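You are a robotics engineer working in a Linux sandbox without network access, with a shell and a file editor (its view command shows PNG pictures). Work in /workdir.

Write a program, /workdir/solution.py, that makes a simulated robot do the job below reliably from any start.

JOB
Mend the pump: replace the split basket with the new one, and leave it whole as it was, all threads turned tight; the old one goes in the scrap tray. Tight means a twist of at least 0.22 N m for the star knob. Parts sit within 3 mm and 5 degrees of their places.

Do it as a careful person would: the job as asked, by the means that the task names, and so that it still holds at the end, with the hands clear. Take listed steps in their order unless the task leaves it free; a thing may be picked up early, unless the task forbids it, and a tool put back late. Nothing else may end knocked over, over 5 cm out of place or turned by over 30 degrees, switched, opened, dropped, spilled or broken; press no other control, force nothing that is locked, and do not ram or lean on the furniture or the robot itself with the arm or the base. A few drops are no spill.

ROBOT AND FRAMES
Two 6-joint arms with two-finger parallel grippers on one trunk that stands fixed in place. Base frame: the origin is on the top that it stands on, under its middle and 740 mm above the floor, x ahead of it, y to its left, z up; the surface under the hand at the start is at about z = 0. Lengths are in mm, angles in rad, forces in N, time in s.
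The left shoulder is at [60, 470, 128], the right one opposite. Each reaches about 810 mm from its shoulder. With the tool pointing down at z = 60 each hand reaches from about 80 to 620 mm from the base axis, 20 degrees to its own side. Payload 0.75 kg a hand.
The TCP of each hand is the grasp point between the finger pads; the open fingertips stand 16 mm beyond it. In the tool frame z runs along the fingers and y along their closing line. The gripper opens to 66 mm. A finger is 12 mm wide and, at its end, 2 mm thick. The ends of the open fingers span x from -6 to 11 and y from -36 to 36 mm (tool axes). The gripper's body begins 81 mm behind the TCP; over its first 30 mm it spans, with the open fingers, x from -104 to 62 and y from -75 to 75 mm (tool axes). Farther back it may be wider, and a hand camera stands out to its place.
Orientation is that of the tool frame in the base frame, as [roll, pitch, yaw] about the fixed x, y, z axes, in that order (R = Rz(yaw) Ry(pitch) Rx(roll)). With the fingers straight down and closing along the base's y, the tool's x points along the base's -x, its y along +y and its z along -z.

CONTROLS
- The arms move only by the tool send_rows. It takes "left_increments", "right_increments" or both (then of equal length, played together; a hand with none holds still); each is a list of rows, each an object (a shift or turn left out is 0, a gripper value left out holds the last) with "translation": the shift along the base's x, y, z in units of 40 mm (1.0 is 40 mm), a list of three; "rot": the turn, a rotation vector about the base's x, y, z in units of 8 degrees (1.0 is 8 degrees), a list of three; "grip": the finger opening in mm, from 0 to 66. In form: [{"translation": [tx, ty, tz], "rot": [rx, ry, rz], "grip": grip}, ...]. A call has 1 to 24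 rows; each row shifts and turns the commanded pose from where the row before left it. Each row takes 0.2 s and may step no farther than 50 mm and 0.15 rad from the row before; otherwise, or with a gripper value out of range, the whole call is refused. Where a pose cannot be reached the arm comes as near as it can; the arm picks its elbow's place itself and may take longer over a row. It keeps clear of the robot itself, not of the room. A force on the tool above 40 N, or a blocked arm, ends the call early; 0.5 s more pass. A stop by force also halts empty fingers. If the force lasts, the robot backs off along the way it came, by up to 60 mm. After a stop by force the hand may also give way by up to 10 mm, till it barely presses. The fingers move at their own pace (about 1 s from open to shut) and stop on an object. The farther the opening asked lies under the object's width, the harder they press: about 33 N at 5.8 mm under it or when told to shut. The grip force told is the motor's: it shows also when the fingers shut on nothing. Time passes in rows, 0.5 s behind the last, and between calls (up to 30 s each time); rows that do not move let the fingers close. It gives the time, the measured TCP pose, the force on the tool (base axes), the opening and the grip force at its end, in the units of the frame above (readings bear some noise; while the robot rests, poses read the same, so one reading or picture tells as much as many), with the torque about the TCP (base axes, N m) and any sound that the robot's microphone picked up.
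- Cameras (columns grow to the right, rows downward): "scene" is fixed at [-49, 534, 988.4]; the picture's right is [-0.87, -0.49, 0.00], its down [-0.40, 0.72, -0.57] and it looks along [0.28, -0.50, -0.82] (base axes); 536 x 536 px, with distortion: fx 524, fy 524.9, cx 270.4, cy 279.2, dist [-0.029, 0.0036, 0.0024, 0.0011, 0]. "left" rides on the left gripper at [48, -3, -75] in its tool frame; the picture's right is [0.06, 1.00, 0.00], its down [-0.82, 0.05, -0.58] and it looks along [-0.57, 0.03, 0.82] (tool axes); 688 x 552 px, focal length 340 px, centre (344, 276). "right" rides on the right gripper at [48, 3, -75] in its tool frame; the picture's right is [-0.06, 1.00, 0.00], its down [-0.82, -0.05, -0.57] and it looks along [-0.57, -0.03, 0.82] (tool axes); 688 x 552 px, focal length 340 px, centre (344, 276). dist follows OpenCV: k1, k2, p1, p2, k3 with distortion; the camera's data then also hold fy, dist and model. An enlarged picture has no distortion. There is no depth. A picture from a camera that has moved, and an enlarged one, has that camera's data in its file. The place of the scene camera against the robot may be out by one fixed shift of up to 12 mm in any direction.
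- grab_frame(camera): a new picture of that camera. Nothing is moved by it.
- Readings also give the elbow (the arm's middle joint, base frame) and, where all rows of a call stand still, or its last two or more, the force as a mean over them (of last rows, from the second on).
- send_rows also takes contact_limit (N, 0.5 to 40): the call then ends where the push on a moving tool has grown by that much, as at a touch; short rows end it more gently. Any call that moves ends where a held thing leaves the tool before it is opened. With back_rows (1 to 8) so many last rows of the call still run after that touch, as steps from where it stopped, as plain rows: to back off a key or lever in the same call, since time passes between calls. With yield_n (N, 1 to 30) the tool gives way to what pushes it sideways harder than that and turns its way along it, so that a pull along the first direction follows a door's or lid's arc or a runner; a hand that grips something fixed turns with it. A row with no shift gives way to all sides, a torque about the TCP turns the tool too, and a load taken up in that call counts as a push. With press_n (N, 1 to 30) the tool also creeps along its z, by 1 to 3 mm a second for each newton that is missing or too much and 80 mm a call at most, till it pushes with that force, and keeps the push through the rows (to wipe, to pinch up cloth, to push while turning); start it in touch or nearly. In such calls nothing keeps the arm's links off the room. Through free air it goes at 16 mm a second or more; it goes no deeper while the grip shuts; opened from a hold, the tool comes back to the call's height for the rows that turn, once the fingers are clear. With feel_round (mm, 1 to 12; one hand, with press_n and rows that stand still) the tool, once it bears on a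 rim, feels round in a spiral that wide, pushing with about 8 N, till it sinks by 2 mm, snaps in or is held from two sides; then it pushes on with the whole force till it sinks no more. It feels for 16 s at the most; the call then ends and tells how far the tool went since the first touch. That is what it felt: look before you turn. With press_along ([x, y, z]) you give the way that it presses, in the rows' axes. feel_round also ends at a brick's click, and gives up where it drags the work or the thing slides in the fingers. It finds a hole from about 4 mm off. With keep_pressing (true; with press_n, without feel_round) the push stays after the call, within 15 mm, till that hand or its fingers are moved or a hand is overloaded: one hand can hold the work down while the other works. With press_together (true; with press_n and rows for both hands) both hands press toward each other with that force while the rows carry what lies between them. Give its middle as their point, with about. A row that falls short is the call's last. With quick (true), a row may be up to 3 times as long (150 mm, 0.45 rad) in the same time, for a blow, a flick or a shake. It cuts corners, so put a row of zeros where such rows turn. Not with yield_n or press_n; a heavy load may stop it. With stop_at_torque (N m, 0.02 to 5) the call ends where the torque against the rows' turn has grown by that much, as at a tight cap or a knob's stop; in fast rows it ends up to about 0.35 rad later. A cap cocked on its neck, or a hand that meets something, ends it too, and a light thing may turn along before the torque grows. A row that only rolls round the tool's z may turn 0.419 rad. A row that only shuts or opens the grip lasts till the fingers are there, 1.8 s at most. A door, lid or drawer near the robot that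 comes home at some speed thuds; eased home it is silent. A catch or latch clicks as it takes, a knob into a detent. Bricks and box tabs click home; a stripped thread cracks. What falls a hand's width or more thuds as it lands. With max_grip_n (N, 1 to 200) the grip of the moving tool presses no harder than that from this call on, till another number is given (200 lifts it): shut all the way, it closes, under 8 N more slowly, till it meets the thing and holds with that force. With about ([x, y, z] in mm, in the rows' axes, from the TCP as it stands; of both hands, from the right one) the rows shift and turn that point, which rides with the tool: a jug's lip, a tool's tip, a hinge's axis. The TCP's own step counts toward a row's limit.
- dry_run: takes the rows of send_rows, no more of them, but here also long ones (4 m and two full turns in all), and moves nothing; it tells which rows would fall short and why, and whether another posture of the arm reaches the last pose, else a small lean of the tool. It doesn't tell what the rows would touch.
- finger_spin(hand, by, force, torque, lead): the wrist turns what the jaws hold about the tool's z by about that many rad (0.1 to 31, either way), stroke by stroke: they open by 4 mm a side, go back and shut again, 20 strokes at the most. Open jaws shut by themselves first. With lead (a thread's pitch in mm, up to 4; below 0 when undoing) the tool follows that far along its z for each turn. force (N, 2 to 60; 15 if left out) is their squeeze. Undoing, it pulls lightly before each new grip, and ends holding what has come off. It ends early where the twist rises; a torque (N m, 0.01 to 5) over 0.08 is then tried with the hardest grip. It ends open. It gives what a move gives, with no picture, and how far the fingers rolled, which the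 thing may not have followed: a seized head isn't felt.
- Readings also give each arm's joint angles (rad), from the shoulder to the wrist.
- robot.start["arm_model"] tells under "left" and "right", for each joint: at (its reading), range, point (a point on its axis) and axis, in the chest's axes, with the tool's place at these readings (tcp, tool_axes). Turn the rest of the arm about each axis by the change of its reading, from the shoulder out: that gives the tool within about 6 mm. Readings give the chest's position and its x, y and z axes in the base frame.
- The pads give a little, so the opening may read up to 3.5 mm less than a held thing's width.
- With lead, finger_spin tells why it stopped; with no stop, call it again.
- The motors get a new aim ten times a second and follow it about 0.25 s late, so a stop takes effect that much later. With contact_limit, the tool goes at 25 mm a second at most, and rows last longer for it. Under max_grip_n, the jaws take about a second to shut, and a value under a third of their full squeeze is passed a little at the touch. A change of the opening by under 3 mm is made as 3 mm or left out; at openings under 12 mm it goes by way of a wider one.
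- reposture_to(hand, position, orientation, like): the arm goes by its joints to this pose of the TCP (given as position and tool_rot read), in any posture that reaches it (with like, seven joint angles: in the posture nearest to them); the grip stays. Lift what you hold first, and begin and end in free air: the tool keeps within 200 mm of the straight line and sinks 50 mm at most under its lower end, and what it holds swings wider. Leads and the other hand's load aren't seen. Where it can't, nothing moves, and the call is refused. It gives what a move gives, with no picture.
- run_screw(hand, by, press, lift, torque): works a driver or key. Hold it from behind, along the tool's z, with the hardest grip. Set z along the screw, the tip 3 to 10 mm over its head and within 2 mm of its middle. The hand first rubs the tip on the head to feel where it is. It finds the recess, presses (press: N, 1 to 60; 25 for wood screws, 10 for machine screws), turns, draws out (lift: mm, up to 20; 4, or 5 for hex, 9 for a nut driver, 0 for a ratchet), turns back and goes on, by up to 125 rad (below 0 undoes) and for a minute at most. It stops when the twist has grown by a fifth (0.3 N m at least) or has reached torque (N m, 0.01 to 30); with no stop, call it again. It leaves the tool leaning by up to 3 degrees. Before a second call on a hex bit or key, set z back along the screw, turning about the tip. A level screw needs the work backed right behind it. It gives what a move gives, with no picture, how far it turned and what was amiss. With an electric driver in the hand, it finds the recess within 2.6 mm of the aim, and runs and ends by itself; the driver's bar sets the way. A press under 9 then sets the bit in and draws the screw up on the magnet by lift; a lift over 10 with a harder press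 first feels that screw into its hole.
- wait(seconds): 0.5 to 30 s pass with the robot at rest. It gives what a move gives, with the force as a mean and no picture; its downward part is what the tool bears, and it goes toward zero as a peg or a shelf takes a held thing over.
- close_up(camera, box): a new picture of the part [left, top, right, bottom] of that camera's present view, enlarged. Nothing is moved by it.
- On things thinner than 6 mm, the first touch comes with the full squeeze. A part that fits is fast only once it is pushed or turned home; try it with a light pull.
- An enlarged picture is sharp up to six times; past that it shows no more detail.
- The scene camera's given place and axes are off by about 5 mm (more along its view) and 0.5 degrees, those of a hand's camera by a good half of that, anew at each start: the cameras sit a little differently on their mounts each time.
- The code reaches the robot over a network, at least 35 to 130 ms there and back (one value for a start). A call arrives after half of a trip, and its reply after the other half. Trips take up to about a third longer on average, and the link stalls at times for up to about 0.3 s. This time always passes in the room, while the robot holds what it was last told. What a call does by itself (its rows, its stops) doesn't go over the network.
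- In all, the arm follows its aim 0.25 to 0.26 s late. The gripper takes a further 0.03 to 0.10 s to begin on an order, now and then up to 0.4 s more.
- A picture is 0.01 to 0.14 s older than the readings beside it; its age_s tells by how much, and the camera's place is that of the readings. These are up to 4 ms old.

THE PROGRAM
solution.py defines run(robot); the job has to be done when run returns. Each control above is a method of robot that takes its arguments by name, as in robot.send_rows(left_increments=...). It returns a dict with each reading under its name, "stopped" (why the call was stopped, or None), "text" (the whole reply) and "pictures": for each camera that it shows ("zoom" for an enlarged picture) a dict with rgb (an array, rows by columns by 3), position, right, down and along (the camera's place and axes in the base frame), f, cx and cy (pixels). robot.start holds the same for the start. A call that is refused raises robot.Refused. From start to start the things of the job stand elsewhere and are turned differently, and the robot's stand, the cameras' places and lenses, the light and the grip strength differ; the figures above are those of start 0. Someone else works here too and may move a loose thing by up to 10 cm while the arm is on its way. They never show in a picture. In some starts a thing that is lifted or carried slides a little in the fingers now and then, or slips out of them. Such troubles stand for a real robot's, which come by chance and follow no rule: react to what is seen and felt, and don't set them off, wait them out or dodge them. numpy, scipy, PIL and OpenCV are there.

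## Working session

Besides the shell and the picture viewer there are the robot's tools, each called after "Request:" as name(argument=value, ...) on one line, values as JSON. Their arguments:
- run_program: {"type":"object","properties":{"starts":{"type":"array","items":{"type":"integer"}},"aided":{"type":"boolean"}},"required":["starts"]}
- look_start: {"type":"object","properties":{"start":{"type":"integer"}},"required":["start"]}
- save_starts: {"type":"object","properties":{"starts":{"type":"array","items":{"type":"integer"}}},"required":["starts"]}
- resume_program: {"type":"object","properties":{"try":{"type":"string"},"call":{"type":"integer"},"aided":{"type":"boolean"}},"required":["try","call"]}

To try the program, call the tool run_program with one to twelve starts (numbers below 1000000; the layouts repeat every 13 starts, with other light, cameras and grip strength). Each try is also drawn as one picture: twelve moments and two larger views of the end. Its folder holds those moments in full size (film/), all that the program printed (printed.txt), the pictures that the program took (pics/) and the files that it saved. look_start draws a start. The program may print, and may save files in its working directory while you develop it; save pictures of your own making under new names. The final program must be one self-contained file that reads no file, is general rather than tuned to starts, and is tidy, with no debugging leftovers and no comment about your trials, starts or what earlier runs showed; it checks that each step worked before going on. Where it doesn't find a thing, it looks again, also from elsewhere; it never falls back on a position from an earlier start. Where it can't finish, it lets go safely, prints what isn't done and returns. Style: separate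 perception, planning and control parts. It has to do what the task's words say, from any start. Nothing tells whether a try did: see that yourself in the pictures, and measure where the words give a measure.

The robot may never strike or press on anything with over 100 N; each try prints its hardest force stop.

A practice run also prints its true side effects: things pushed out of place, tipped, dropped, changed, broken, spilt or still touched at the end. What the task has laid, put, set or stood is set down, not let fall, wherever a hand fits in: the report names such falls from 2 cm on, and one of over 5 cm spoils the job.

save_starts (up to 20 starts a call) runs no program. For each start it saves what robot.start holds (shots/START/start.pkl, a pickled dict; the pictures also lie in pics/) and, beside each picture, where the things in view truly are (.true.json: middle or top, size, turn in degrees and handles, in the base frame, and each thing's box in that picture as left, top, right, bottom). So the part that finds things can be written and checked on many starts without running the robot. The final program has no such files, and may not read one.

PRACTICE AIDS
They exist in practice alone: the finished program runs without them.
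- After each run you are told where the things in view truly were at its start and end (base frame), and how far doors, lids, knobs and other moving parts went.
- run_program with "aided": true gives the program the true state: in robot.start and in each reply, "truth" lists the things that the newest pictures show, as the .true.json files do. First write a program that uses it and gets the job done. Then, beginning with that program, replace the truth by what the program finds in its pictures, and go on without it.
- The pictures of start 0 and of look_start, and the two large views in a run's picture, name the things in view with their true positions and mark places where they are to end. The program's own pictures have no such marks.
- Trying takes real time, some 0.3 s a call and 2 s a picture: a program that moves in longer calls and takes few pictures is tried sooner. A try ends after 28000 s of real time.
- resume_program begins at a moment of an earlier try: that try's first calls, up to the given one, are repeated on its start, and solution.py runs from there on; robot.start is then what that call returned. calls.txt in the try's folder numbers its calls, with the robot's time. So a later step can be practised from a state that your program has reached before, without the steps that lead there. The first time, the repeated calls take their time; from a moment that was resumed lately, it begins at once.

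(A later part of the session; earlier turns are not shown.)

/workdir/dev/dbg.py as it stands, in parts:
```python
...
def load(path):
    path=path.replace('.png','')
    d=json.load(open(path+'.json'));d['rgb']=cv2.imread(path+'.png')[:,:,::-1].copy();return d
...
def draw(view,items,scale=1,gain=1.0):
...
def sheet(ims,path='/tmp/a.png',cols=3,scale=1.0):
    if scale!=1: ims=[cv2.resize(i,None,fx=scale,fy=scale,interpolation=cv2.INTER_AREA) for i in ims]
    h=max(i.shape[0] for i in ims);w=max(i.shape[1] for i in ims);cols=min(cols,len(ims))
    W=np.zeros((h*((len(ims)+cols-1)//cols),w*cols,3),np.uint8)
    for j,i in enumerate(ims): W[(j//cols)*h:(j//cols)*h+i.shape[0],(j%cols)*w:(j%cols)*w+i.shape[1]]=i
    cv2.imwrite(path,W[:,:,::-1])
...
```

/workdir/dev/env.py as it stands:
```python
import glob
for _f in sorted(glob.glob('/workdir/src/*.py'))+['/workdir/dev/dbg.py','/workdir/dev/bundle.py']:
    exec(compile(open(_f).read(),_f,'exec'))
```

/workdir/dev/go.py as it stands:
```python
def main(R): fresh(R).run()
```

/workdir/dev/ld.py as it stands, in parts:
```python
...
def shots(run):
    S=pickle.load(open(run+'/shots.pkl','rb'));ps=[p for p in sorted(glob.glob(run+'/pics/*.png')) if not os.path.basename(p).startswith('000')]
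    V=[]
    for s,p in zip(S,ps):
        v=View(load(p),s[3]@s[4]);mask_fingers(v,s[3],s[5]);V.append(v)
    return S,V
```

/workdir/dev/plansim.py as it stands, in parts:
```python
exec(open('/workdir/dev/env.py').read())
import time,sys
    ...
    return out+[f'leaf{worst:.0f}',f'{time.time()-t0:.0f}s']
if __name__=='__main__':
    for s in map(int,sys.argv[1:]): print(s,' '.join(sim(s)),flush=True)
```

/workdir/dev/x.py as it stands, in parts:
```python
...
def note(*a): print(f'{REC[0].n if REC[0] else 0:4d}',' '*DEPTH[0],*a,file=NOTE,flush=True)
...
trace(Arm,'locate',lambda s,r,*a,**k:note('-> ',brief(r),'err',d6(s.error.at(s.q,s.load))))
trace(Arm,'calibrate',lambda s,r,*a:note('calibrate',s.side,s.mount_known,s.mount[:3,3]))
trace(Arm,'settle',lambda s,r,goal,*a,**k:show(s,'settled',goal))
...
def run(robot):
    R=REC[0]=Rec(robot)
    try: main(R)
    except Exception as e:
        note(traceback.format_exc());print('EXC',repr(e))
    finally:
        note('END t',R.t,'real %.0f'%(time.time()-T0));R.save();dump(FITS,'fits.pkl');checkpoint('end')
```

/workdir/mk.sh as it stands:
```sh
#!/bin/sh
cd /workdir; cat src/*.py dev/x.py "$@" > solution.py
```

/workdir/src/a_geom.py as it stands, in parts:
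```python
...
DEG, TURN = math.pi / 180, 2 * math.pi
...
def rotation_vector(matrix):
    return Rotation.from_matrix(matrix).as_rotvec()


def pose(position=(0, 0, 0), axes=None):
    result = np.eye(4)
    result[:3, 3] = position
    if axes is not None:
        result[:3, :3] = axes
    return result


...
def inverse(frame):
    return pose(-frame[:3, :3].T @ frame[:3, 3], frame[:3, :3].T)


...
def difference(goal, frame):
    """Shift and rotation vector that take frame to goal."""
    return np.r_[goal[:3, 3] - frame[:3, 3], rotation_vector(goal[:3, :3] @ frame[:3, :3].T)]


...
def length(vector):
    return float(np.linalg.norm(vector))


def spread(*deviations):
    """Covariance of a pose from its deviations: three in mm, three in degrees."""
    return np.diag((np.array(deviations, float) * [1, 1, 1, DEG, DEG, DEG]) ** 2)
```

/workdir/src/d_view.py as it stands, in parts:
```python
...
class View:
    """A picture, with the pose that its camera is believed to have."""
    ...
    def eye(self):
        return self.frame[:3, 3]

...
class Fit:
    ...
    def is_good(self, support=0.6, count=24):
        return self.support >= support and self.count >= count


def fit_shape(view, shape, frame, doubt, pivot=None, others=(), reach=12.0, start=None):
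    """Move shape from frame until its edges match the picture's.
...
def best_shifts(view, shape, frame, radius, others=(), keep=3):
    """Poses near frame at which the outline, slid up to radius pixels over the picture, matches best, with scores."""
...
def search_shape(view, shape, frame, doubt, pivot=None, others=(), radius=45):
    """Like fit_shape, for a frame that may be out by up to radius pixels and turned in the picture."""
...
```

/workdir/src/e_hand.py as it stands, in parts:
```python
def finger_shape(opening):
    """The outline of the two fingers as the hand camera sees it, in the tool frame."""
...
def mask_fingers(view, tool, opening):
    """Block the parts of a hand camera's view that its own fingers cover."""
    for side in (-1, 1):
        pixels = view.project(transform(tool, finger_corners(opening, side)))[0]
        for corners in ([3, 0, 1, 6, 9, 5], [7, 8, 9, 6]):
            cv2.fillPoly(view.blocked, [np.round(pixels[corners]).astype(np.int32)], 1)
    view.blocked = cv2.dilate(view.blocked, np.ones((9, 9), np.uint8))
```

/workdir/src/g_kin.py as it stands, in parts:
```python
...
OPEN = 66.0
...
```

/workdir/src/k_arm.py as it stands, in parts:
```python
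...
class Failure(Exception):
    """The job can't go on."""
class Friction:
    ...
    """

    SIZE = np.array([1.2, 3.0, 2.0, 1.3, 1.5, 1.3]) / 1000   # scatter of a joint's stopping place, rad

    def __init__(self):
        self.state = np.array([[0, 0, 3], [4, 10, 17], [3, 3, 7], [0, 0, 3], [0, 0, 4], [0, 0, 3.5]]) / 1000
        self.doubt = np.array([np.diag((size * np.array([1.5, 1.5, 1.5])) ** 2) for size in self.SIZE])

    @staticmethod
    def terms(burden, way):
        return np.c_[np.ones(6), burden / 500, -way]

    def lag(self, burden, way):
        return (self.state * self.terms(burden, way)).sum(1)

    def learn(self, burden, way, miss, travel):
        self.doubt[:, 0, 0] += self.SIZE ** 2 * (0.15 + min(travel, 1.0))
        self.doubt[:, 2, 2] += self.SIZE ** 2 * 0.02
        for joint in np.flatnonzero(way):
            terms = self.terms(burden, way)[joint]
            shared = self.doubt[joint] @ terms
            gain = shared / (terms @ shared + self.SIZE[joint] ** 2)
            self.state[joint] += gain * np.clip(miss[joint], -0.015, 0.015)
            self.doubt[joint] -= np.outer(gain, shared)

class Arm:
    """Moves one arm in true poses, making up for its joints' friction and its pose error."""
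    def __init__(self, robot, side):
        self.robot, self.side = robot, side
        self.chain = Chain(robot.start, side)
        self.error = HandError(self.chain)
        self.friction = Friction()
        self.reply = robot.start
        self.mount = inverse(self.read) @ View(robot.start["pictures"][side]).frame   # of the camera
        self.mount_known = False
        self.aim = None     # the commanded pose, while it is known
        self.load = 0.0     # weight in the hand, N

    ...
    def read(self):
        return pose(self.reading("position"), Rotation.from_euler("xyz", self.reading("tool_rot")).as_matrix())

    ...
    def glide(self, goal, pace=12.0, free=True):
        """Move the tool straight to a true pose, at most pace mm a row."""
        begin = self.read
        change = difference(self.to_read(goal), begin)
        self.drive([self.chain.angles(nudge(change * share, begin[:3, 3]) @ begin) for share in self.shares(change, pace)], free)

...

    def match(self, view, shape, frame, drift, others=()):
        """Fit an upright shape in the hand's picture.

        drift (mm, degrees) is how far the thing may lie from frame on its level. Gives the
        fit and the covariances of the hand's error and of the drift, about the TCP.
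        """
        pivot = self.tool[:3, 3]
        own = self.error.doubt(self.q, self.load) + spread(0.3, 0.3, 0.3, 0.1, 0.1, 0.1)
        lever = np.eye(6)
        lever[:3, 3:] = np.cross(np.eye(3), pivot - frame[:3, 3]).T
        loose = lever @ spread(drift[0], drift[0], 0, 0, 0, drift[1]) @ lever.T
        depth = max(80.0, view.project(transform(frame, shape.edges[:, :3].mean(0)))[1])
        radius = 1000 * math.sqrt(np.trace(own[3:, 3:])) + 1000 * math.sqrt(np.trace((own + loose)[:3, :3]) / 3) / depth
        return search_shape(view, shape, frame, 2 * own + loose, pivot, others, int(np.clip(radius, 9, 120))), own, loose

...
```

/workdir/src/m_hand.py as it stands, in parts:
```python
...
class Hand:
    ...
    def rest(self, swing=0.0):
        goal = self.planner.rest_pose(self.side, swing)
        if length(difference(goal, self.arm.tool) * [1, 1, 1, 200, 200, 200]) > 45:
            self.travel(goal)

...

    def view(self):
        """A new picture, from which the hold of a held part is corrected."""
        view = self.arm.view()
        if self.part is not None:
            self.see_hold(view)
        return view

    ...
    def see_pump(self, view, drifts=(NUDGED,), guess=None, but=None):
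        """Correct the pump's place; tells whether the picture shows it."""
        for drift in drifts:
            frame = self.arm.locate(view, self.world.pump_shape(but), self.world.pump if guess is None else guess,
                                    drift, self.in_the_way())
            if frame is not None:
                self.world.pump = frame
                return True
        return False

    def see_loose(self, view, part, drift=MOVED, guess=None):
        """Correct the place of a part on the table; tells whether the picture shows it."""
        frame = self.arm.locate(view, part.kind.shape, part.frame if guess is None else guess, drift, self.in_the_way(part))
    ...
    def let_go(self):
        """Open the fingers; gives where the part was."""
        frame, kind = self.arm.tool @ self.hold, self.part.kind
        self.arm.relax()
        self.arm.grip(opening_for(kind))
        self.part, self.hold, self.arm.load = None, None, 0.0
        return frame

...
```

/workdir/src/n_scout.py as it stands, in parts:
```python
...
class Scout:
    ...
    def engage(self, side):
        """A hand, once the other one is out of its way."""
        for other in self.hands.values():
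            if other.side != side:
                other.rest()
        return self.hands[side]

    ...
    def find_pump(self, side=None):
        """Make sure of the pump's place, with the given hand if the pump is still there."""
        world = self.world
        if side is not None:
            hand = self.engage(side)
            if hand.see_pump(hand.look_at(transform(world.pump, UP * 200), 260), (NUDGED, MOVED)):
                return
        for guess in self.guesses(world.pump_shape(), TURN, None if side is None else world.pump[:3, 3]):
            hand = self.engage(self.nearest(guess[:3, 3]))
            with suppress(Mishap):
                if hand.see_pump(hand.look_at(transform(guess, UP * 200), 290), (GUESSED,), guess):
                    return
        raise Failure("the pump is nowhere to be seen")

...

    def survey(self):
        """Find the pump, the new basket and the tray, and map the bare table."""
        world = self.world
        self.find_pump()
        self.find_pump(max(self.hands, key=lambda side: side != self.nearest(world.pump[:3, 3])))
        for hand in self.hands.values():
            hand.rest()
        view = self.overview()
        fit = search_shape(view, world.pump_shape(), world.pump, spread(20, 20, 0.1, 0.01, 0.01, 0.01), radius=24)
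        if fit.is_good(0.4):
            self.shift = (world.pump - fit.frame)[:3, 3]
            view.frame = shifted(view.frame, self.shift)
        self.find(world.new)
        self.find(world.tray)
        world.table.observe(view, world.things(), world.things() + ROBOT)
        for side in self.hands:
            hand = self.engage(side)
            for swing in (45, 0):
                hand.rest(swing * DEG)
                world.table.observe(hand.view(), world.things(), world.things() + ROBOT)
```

```bash
cd /workdir && head -30 runs/012_start1/notes.txt | cut -c1-200; grep -h "^mount" runs/*/notes.txt | cut -c1-200; ls runs/013_start1/pics | head -50; cat > dev/fv.py <<'E'
exec(open('/workdir/dev/env.py').read())
import sys
G=globals()
class Up(pickle.Unpickler):
    def persistent_load(s,k): return None if k=='@robot' else G[k]
def rundir(r): return sorted(glob.glob(f'/workdir/runs/*{r}*'))[-1] if not str(r).startswith('/') else r
def fits(r): return Up(open(rundir(r)+'/fits.pkl','rb')).load()
def ckpt(r,pat): return Up(open(sorted(glob.glob(rundir(r)+'/ck/*'+pat+'*'))[-1],'rb')).load()
def pics(r): return [p for p in sorted(glob.glob(rundir(r)+'/pics/*.png')) if not os.path.basename(p).startswith('000')]
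def fview(r,f):
    v=View(load(pics(r)[f[1]-1]),f[3]);v.blocked=np.unpackbits(f[4])[:v.blocked.size].reshape(v.blocked.shape);return v
def fdraw(r,f,scale=1,which=7,gain=1.3):
    v=fview(r,f);im=draw(v,[(f[5],f[which],f[10])],scale,gain);cv2.putText(im,f'{f[0]} p{f[1]} {f[2]} {f[8]:.2f}/{f[9]}',(5,20),0,.7,(255,255,0),2);return im
if __name__=='__main__':
    r=sys.argv[1];F=fits(r);want=[int(a) for a in sys.argv[2:]]
    sheet([fdraw(r,f) for f in F if f[1] in want],cols=3,scale=1 if len(want)<3 else .75)
E
python - <<'E'
exec(open('/workdir/dev/fv.py').read().split("if __name__")[0])
r='013_';P=pics(r);F=fits(r)
n,job=ckpt(r,'end');a=job.hands['left'].arm
st=pickle.load(open('/workdir/shots/1/start.pkl','rb'));m0=Arm.__new__(Arm)
ims=[]
for p in (P[1],P[12],P[13],P[14]):
    pic=load(p);op=66.1 if p in(P[1],P[12]) else 55.7
    nominal=inverse(pose(st['left_position'],Rotation.from_euler('xyz',st['left_tool_rot']).as_matrix()))@View(st['pictures']['left']).frame
    v=View(pic,nominal);f=search_shape(v,finger_shape(op),np.eye(4),spread(2.5,2.5,2.5,.3,.3,.3),radius=24)
    m=inverse(f.frame)@nominal;print(p[-14:],f.support,f.count,m[:3,3],np.degrees(rotation_vector(f.frame[:3,:3])),nominal[:3,3])
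    ims.append(draw(v,[(finger_shape(op),f.frame)],1,1.8))
sheet(ims,cols=2)
E
```

```text
mount 0.9841269841269841
mount 0.9841269841269841
far fit 0.81 400 [ 4.3  5.5  0.4  1.7 -0.   0.2]
far b fit 0.69 460 [-4.  -3.7  2.2  0.4  2.6  2.7]
23 hover p [268.4  96.4 295. ] [ 1.4 -0.6  1.  -0.2 -0.1 -0.2] F [-2.6, 4.6, -3.6] T [-0.12, -0.05, -0.04] w 54.0 0.1  
hover fit 0.8 302 [ 4.5  6.6 -0.1  1.7  0.2 -0. ]
25 down p [268.2  95.2 245.3] [ 1.3 -1.8 -3.7  0.6  0.4  0.1] F [1.4, -2.3, 0.5] T [0.09, -0.02, 0.01] w 54.0 0.0  
26 settle p [267.5  96.4 245.6] [ 0.5 -0.6 -3.4  0.3  0.2 -0.1] F [1.9, -3.4, 2.8] T [0.15, 0.07, -0.01] w 54.0 0.0  
27 settle p [267.5  97.5 247.3] [ 0.5  0.5 -1.7  0.3  0.2  0.2] F [1.6, -2.3, 0.2] T [0.09, 0.03, 0.02] w 54.0 0.1  
28 settle p [267.7  97.1 250.5] [ 0.7  0.1  1.5 -0.4 -0.3 -0.1] F [2.2, -2.4, 0.9] T [-0.12, -0.09, 0.0] w 54.0 0.1  
30 back p [265.9  97.6 251.9] [-1.   0.5  1.8 -0.4 -0.2  0.8] F [1.7, -0.7, -0.3] T [-0.08, 0.04, 0.01] w 53.6 0.0  
34 back p [265.5  97.  252.9] [-1.4 -0.1  1.8 -0.4 -0.1  1.1] F [1.3, 0.0, 1.2] T [0.02, 0.02, -0.03] w 54.3 0.1  
38 back p [266.7  97.2 252.1] [-0.2  0.1 -0.1 -0.1 -0.2  0.8] F [-1.0, 1.5, -1.6] T [-0.05, 0.0, -0.03] w 54.3 0.1  
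41 back p [266.7  96.6 252.2] [-0.2 -0.5 -1.1  0.1 -0.   1. ] F [-1.1, 1.9, -1.7] T [-0.06, 0.03, 0.0] w 54.0 0.1  
44 back p [266.3  96.9 253.3] [-0.6 -0.2 -1.1  0.2  0.   0.8] F [-2.1, 3.7, -3.5] T [-0.06, -0.07, 0.04] w 54.0 0.0  
48 back p [267.   97.3 253.8] [ 0.   0.2 -1.6  0.1  0.1  0.7] F [0.0, -0.2, -0.4] T [-0.07, -0.02, 0.02] w 53.6 0.0  
51 back p [267.2  97.8 255.1] [ 0.2  0.7 -1.4  0.2  0.1  0.7] F [-0.7, 1.9, -0.9] T [-0.11, -0.06, 0.02] w 54.3 0.1  
[([99.0, 103.0, 237.0], -92.0, 0), ([267.0, 97.0, 247.0], 53.0, 1)]
55 lift p [267.8  98.  263.3]  F [-0.3, 0.7, 0.2] T [0.07, 0.1, -0.02] w 39.1 5.9  
[([99.0, 103.0, 237.0], -92.0, 0), ([267.0, 97.0, 253.0], 53.0, 1)]
56 lift p [268.5  98.  268.7]  F [1.2, -2.1, 0.5] T [0.11, 0.07, -0.05] w 39.1 5.2  
[([99.0, 103.0, 237.0], -92.0, 0), ([268.0, 97.0, 258.0], 53.0, 1)]
57 lift p [268.8  98.2 274.1]  F [-1.6, 2.7, -3.2] T [-0.12, -0.08, -0.02] w 39.1 6.6  
[([99.0, 103.0, 237.0], -92.0, 0), ([268.0, 97.0, 264.0], 54.0, 1)]
knob lifted fit 0.93 169 [4.1 6.2 0.1 1.7 0.3 0. ]
62 over park p [381.1 329.3  38.5] [ 1.1 -0.7  0.5 -0.1 -0.4 -0. ] F [-1.5, 0.3, -1.0] T [-0.03, -0.14, -0.02] w 38.4 17.6  
64 set p [379.4 329.9  34.8] [-0.6 -0.1  0.8 -0.  -0.1  0.3] F [1.4, -0.9, 1.5] T [0.06, 0.07, -0.03] w 38.4 17.3  
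[([99.0, 103.0, 237.0], -92.0, 0), ([381.0, 327.0, 24.0], 91.0, 0)]
65 set p [379.2 331.6  30.3] [-0.8  1.6  0.3  0.2 -0.   0.1] F [-1.1, 0.4, -1.4] T [-0.03, -0.01, 0.04] w 38.4 17.3  
[([99.0, 103.0, 237.0], -92.0, 0), ([380.0, 329.0, 19.0], 90.0, 1)]
mount 0.9841269841269841
mount 0.9841269841269841
mount 0.9365079365079365
mount 0.9841269841269841
mount 0.9841269841269841
mount 0.9841269841269841
000_left.json
000_left.png
000_right.json
000_right.png
000_scene.json
000_scene.png
003_scene.json
003_scene.png
006_left.json
006_left.png
012_right.json
012_right.png
015_scene.json
015_scene.png
016_scene.json
016_scene.png
018_right.json
018_right.png
021_scene.json
021_scene.png
024_right.json
024_right.png
028_left.json
028_left.png
031_left.json
031_left.png
033_right.json
033_right.png
036_right.json
036_right.png
039_left.json
039_left.png
042_left.json
042_left.png
055_left.json
055_left.png
064_left.json
064_left.png
073_left.json
073_left.png
082_left.json
082_left.png
088_left.json
088_left.png
s/006_left.png 0.9285714285714286 126 [ 46.23  -0.72 -69.63] [ 0.16  0.08 -0.9 ] [ 47.58  -2.33 -75.68]
s/039_left.png 0.9444444444444444 126 [ 49.27  -4.66 -79.08] [0.01 0.12 0.17] [ 47.58  -2.33 -75.68]
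s/042_left.png 0.8809523809523809 126 [ 48.9   -4.7  -78.36] [0.03 0.06 0.17] [ 47.58  -2.33 -75.68]
s/055_left.png 0.753968253968254 126 [ 49.38  -4.66 -79.58] [0.02 0.08 0.13] [ 47.58  -2.33 -75.68]
```

View /tmp/a.png

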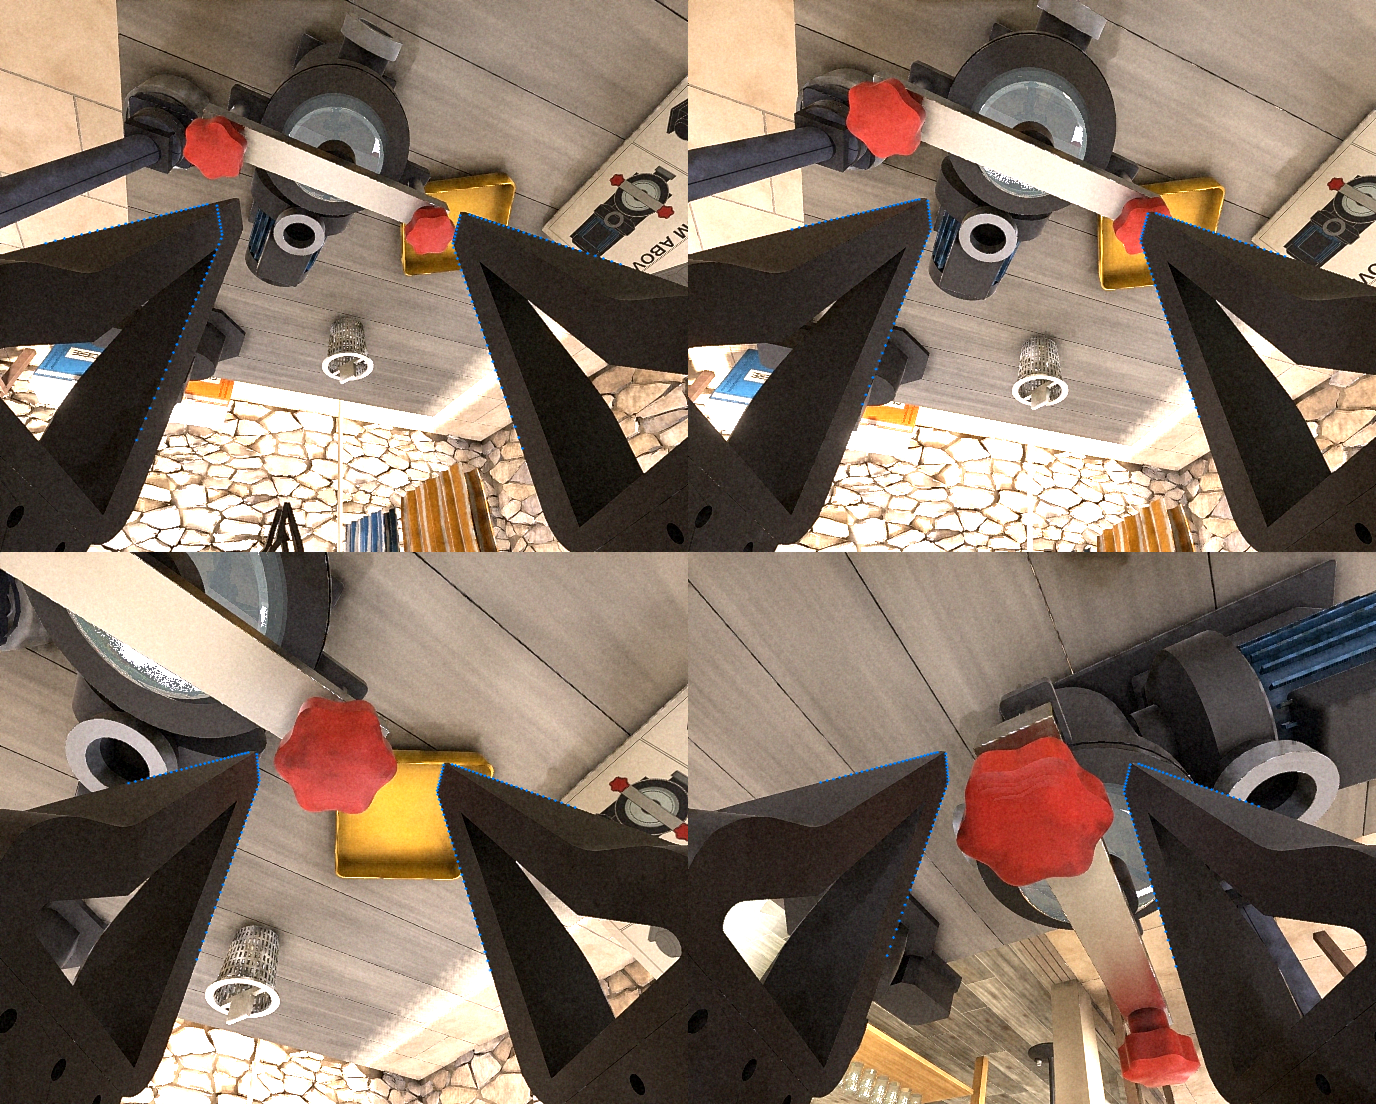

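```bash
cd /workdir && cat >> src/e_hand.py <<'E'


def camera_mount(pictures, given):
    """How a camera truly sits on its hand, from pictures of the wide open fingers before different grounds."""
    view = View(dict(pictures[0], rgb=np.max([picture["rgb"] for picture in pictures], axis=0)), given)
    shape = finger_shape(OPEN)
    guesses = [guess for depth in range(-9, 10, 2) for guess in best_shifts(view, shape, pose(depth * given[:3, 2]), 42, keep=1)]
    fit = fit_shape(view, shape, np.eye(4), spread(3, 3, 3, 0.3, 0.3, 0.3), reach=6, start=max(guesses, key=lambda guess: guess[0])[1])
    return inverse(fit.frame) @ given if fit.is_good(0.7) else None
E
python - <<'E'
exec(open('/workdir/dev/fv.py').read().split("if __name__")[0])
def nominal(st,side): return inverse(pose(st[side+'_position'],Rotation.from_euler('xyz',st[side+'_tool_rot']).as_matrix()))@View(st['pictures'][side]).frame
for s in sorted(int(d) for d in os.listdir('shots')):
    st=pickle.load(open(f'/workdir/shots/{s}/start.pkl','rb'));o=[]
    for side in('left','right'):
        g=nominal(st,side);m=camera_mount([st['pictures'][side]],g)
        v=View(st['pictures'][side],g);f=search_shape(v,finger_shape(66),np.eye(4),spread(2.5,2.5,2.5,.3,.3,.3),radius=24)
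        f2=fit_shape(View(st['pictures'][side],m),finger_shape(66),np.eye(4),spread(*[.01]*6),reach=3) if m is not None else None
        o.append((None if m is None else (m-g)[:3,3],np.degrees(difference(m,g)[3:]) if m is not None else None,f2 and round(f2.support,2),'old',round(length((inverse(f.frame)@g-m)[:3,3]),1) if m is not None else None))
    print(s,*o[0],'|',*o[1])
st=pickle.load(open('/workdir/shots/1/start.pkl','rb'))
for side in('left','right'):
    P=[load(p) for p in sorted(glob.glob(f'runs/013_start1/pics/0[0-4]*_{side}.png'))][:5]
    for p in P: print(side,camera_mount([p],nominal(st,side))[:3,3])
    print('all',camera_mount(P,nominal(st,side))[:3,3],camera_mount(P[:2],nominal(st,side))[:3,3])
E
```

```text
0 [ 0.44  2.4  -0.63] [-0.32 -0.11  0.21] 0.95 old 0.0 | [ 1.15  2.5  -4.1 ] [ 0.08 -0.01  0.35] 1.0 old 0.0
1 [ 1.65 -2.36 -3.27] [-0.03 -0.13 -0.17] 0.98 old 0.0 | [0.75 2.87 0.9 ] [-0.08  0.24  0.42] 0.98 old 0.0
2 [ 0.26 -0.77  0.87] [-0.23 -0.08  0.06] 0.98 old 0.0 | [-0.34 -2.31 -1.25] [-0.09  0.02  0.47] 0.94 old 0.0
3 [-0.73 -1.4  -1.11] [ 0.13  0.05 -0.3 ] 0.98 old 0.0 | [-3.8  -0.98 -0.37] [ 0.08 -0.08  0.04] 1.0 old 0.0
4 [-0.46 -1.45  1.23] [-0.06 -0.15 -0.17] 0.96 old 0.0 | [-1.84  0.75  3.39] [0.24 0.07 0.37] 1.0 old 0.0
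5 [ 2.64  0.73 -0.25] [-0.17  0.19 -0.14] 0.99 old 0.0 | [-3.56  0.79 -1.42] [-0.06 -0.22 -0.01] 0.94 old 0.0
6 [ 0.2  -1.   -0.89] [ 0.15 -0.17 -0.49] 0.99 old 0.0 | [-1.27  0.69  1.47] [0.03 0.02 0.18] 1.0 old 0.0
7 [-2.51  0.78 -0.28] [-0.27 -0.15 -0.02] 0.98 old 0.0 | [ 4.11  1.42 -7.67] [ 0.11  0.03 -0.05] 1.0 old 11.0
8 [ 3.55 -2.18 -1.97] [0.   0.07 0.15] 0.94 old 0.0 | [0.03 0.31 2.5 ] [ 0.23  0.08 -0.02] 1.0 old 0.0
9 [ 4.14 -1.52 -1.68] [-0.04 -0.08  0.07] 0.96 old 0.0 | [-3.21 -1.55 -0.28] [ 0.23 -0.05  0.02] 0.98 old 0.0
10 [-1.25  1.44  1.75] [-0.24 -0.04 -0.04] 0.98 old 0.0 | [ 6.34  4.02 -7.41] [ 0.26 -0.12 -0.11] 1.0 old 10.6
11 [ 0.01 -0.14  2.3 ] [-0.04 -0.16 -0.25] 0.97 old 0.0 | [-0.44 -0.56 -1.77] [ 0.08 -0.01  0.18] 1.0 old 0.0
12 [ 0.47 -2.62  2.5 ] [ 0.13 -0.14 -0.2 ] 0.98 old 0.0 | [-5.47 -0.21 -0.31] [ 0.19 -0.08 -0.04] 1.0 old 0.0
13 [ 0.96  0.55 -0.83] [-0.29 -0.12  0.31] 0.94 old 0.0 | [ 3.57  2.91 -5.77] [-0.04 -0.05  0.33] 1.0 old 11.0
14 [ 4.11  1.27 -2.56] [-0.07  0.08 -0.25] 0.99 old 0.0 | [ 3.5   1.98 -1.83] [ 0.08 -0.07  0.28] 0.99 old 0.0
15 [-5.99  2.65  2.52] [-0.26  0.02 -0.04] 0.98 old 0.0 | [-1.56 -0.41  0.95] [ 0.26 -0.15 -0.05] 1.0 old 0.0
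21 [ 2.47 -5.58 -5.87] [-0.23 -0.02  0.08] 0.91 old 0.0 | [-0.62  0.75  0.23] [ 0.13 -0.01  0.14] 1.0 old 0.0
24 [-1.66  4.41  4.47] [-0.19  0.07 -0.16] 0.95 old 0.0 | [ 3.3   1.4  -5.93] [-0.02  0.07  0.19] 1.0 old 0.0
26 [ 0.39 -1.03  1.22] [-0.04  0.01 -0.23] 0.94 old 0.0 | [ 2.12 -0.92 -1.35] [0.13 0.06 0.07] 1.0 old 0.0
34 [-0.88  0.37  3.84] [ 0.06  0.06 -0.09] 0.9 old 0.0 | [ 1.04 -1.16  1.51] [ 0.04 -0.23 -0.05] 1.0 old 0.0
47 [-1.72  0.81 -0.71] [-0.28 -0.02  0.04] 0.87 old 0.0 | [-2.38  1.76  1.01] [ 0.01 -0.08  0.43] 1.0 old 0.0
left [ 49.23  -4.69 -78.95]
left [ 49.2   -4.63 -78.89]
left [ 49.22  -4.69 -78.97]
left [ 49.25  -4.81 -78.94]
left [ 49.21  -4.68 -78.94]
all [ 49.23  -4.77 -78.9 ] [ 49.24  -4.73 -78.93]
right [ 49.09   6.38 -73.96]
right [ 46.44   2.47 -65.04]
right [ 49.09   6.18 -74.08]
right [ 49.1    6.17 -73.97]
right [ 49.24   5.93 -73.93]
all [ 49.06   6.28 -73.97] [ 49.06   6.3  -73.95]
```

```bash
cd /workdir && cat > dev/ed.py <<'E'
def sub(path,a,b):
    path='/workdir/'+path;s=open(path).read(); assert s.count(a)==1,(path,a,s.count(a)); open(path,'w').write(s.replace(a,b))
def cut(path,a,b,new):
    path='/workdir/'+path;s=open(path).read(); assert s.count(a)==1,(path,a,s.count(a));i=s.index(a);j=s.index(b,i+1) if b else len(s);open(path,'w').write(s[:i]+new+s[j:])
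E
python - <<'E'
exec(open('/workdir/dev/ed.py').read())
sub('src/e_hand.py','range(-9, 10, 2) for guess in best_shifts(view, shape, pose(depth * given[:3, 2]), 42, keep=1)]','range(-14, 15, 2) for guess in best_shifts(view, shape, pose(depth * given[:3, 2]), 54, keep=1)]')
sub('src/k_arm.py','''        self.mount_known = False
''','''        self.samples = [robot.start["pictures"][side]]
''')
cut('src/k_arm.py','    def view(self):','    def match(','''    def picture(self):
        return self.robot.grab_frame(camera=self.side)["pictures"][self.side]

    def view(self):
        """A new picture from the hand's camera, with the fingers masked out."""
        tool = self.tool
        view = View(self.picture(), tool @ self.mount)
        mask_fingers(view, tool, self.opening)
        return view

    def calibrate(self):
        """Find how the camera sits on the hand, with one more picture of the open fingers; tells whether that worked."""
        self.samples.append(self.picture())
        mount = camera_mount(self.samples, self.mount)
        if mount is not None:
            self.mount = mount
        return mount is not None

''')
sub('src/n_scout.py','''        world = self.world
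        self.find_pump()
''','''        world = self.world
        for side in self.hands:
            self.calibrate(self.engage(side))
        self.find_pump()
''')
sub('src/n_scout.py','''    def survey(self):''','''    @staticmethod
    def calibrate(hand):
        for swing in (20, 0, 50):
            hand.rest(swing * DEG)
            if hand.arm.calibrate():
                return
        raise Failure(f"the {hand.side} camera does not show its fingers")

    def survey(self):''')
sub('src/m_hand.py','''            return True
        self.let_go()
        knob.mount = mount
''','''            return True
        arm.glide(start, 4, free=False)
        self.let_go()
        knob.mount = mount
''')
sub('dev/x.py',"note('calibrate',s.side,s.mount_known,s.mount[:3,3])","note('calibrate',s.side,r,s.mount[:3,3])")
sub('dev/x.py',"note(traceback.format_exc())","note(traceback.format_exc()[-1500:] if not isinstance(e,(Mishap,Failure)) else repr(e))")
E
./mk.sh dev/go.py
```

```text
(no output)
```

Request:
run_program(starts=[1], aided=true)

```text
start 1: the program ran to its end; ended at 514 s after 255 calls; force stops 0; side effects: pump basket is still touched; picture: runs/014_start1/film.png
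truly, at the start (base frame, mm): pool pump middle [179.0, 27.0, 117.0], turned -92.0 degrees; new basket middle [367.0, -331.0, 64.0], turned -114.0 degrees; strainer lid middle [183.0, 100.0, 184.0], turned -92.0 degrees; clamp bar middle [183.0, 100.0, 216.0], turned -2.0 degrees; star knob middle [99.0, 103.0, 237.0], turned -92.0 degrees; star knob middle [266.0, 96.0, 237.0], turned -92.0 degrees; split basket middle [183.0, 100.0, 117.0], turned -92.0 degrees; scrap tray top [420.0, -12.0, 4.0], turned 120.0 degrees
truly, at the end (base frame, mm): pool pump middle [179.0, 27.0, 117.0], turned -92.0 degrees; new basket middle [366.0, -333.0, 121.0], turned -114.0 degrees; strainer lid middle [366.0, 260.0, 26.0], turned -85.0 degrees; clamp bar middle [425.0, 440.0, 7.0], turned -5.0 degrees; star knob middle [485.0, 180.0, 15.0], turned -36.0 degrees; star knob middle [486.0, 340.0, 15.0], turned -42.0 degrees; split basket middle [413.0, -5.0, 68.0], turned -52.0 degrees; scrap tray top [420.0, -12.0, 4.0], turned 120.0 degrees; scrap tray middle [420.0, -12.0, 18.0], turned 120.0 degrees; garden sliding door middle [567.0, 763.0, 394.0], slid to 1250.0 (shut 0.0, open 1250.0)
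truly, parts that move: garden sliding door slides from 0 (shut) to 1250 (open) mm: 1250 at the start, 1250 to 1250 on the way, 1250 at the end
EXC Failure('the new basket sits badly in the fingers')
```

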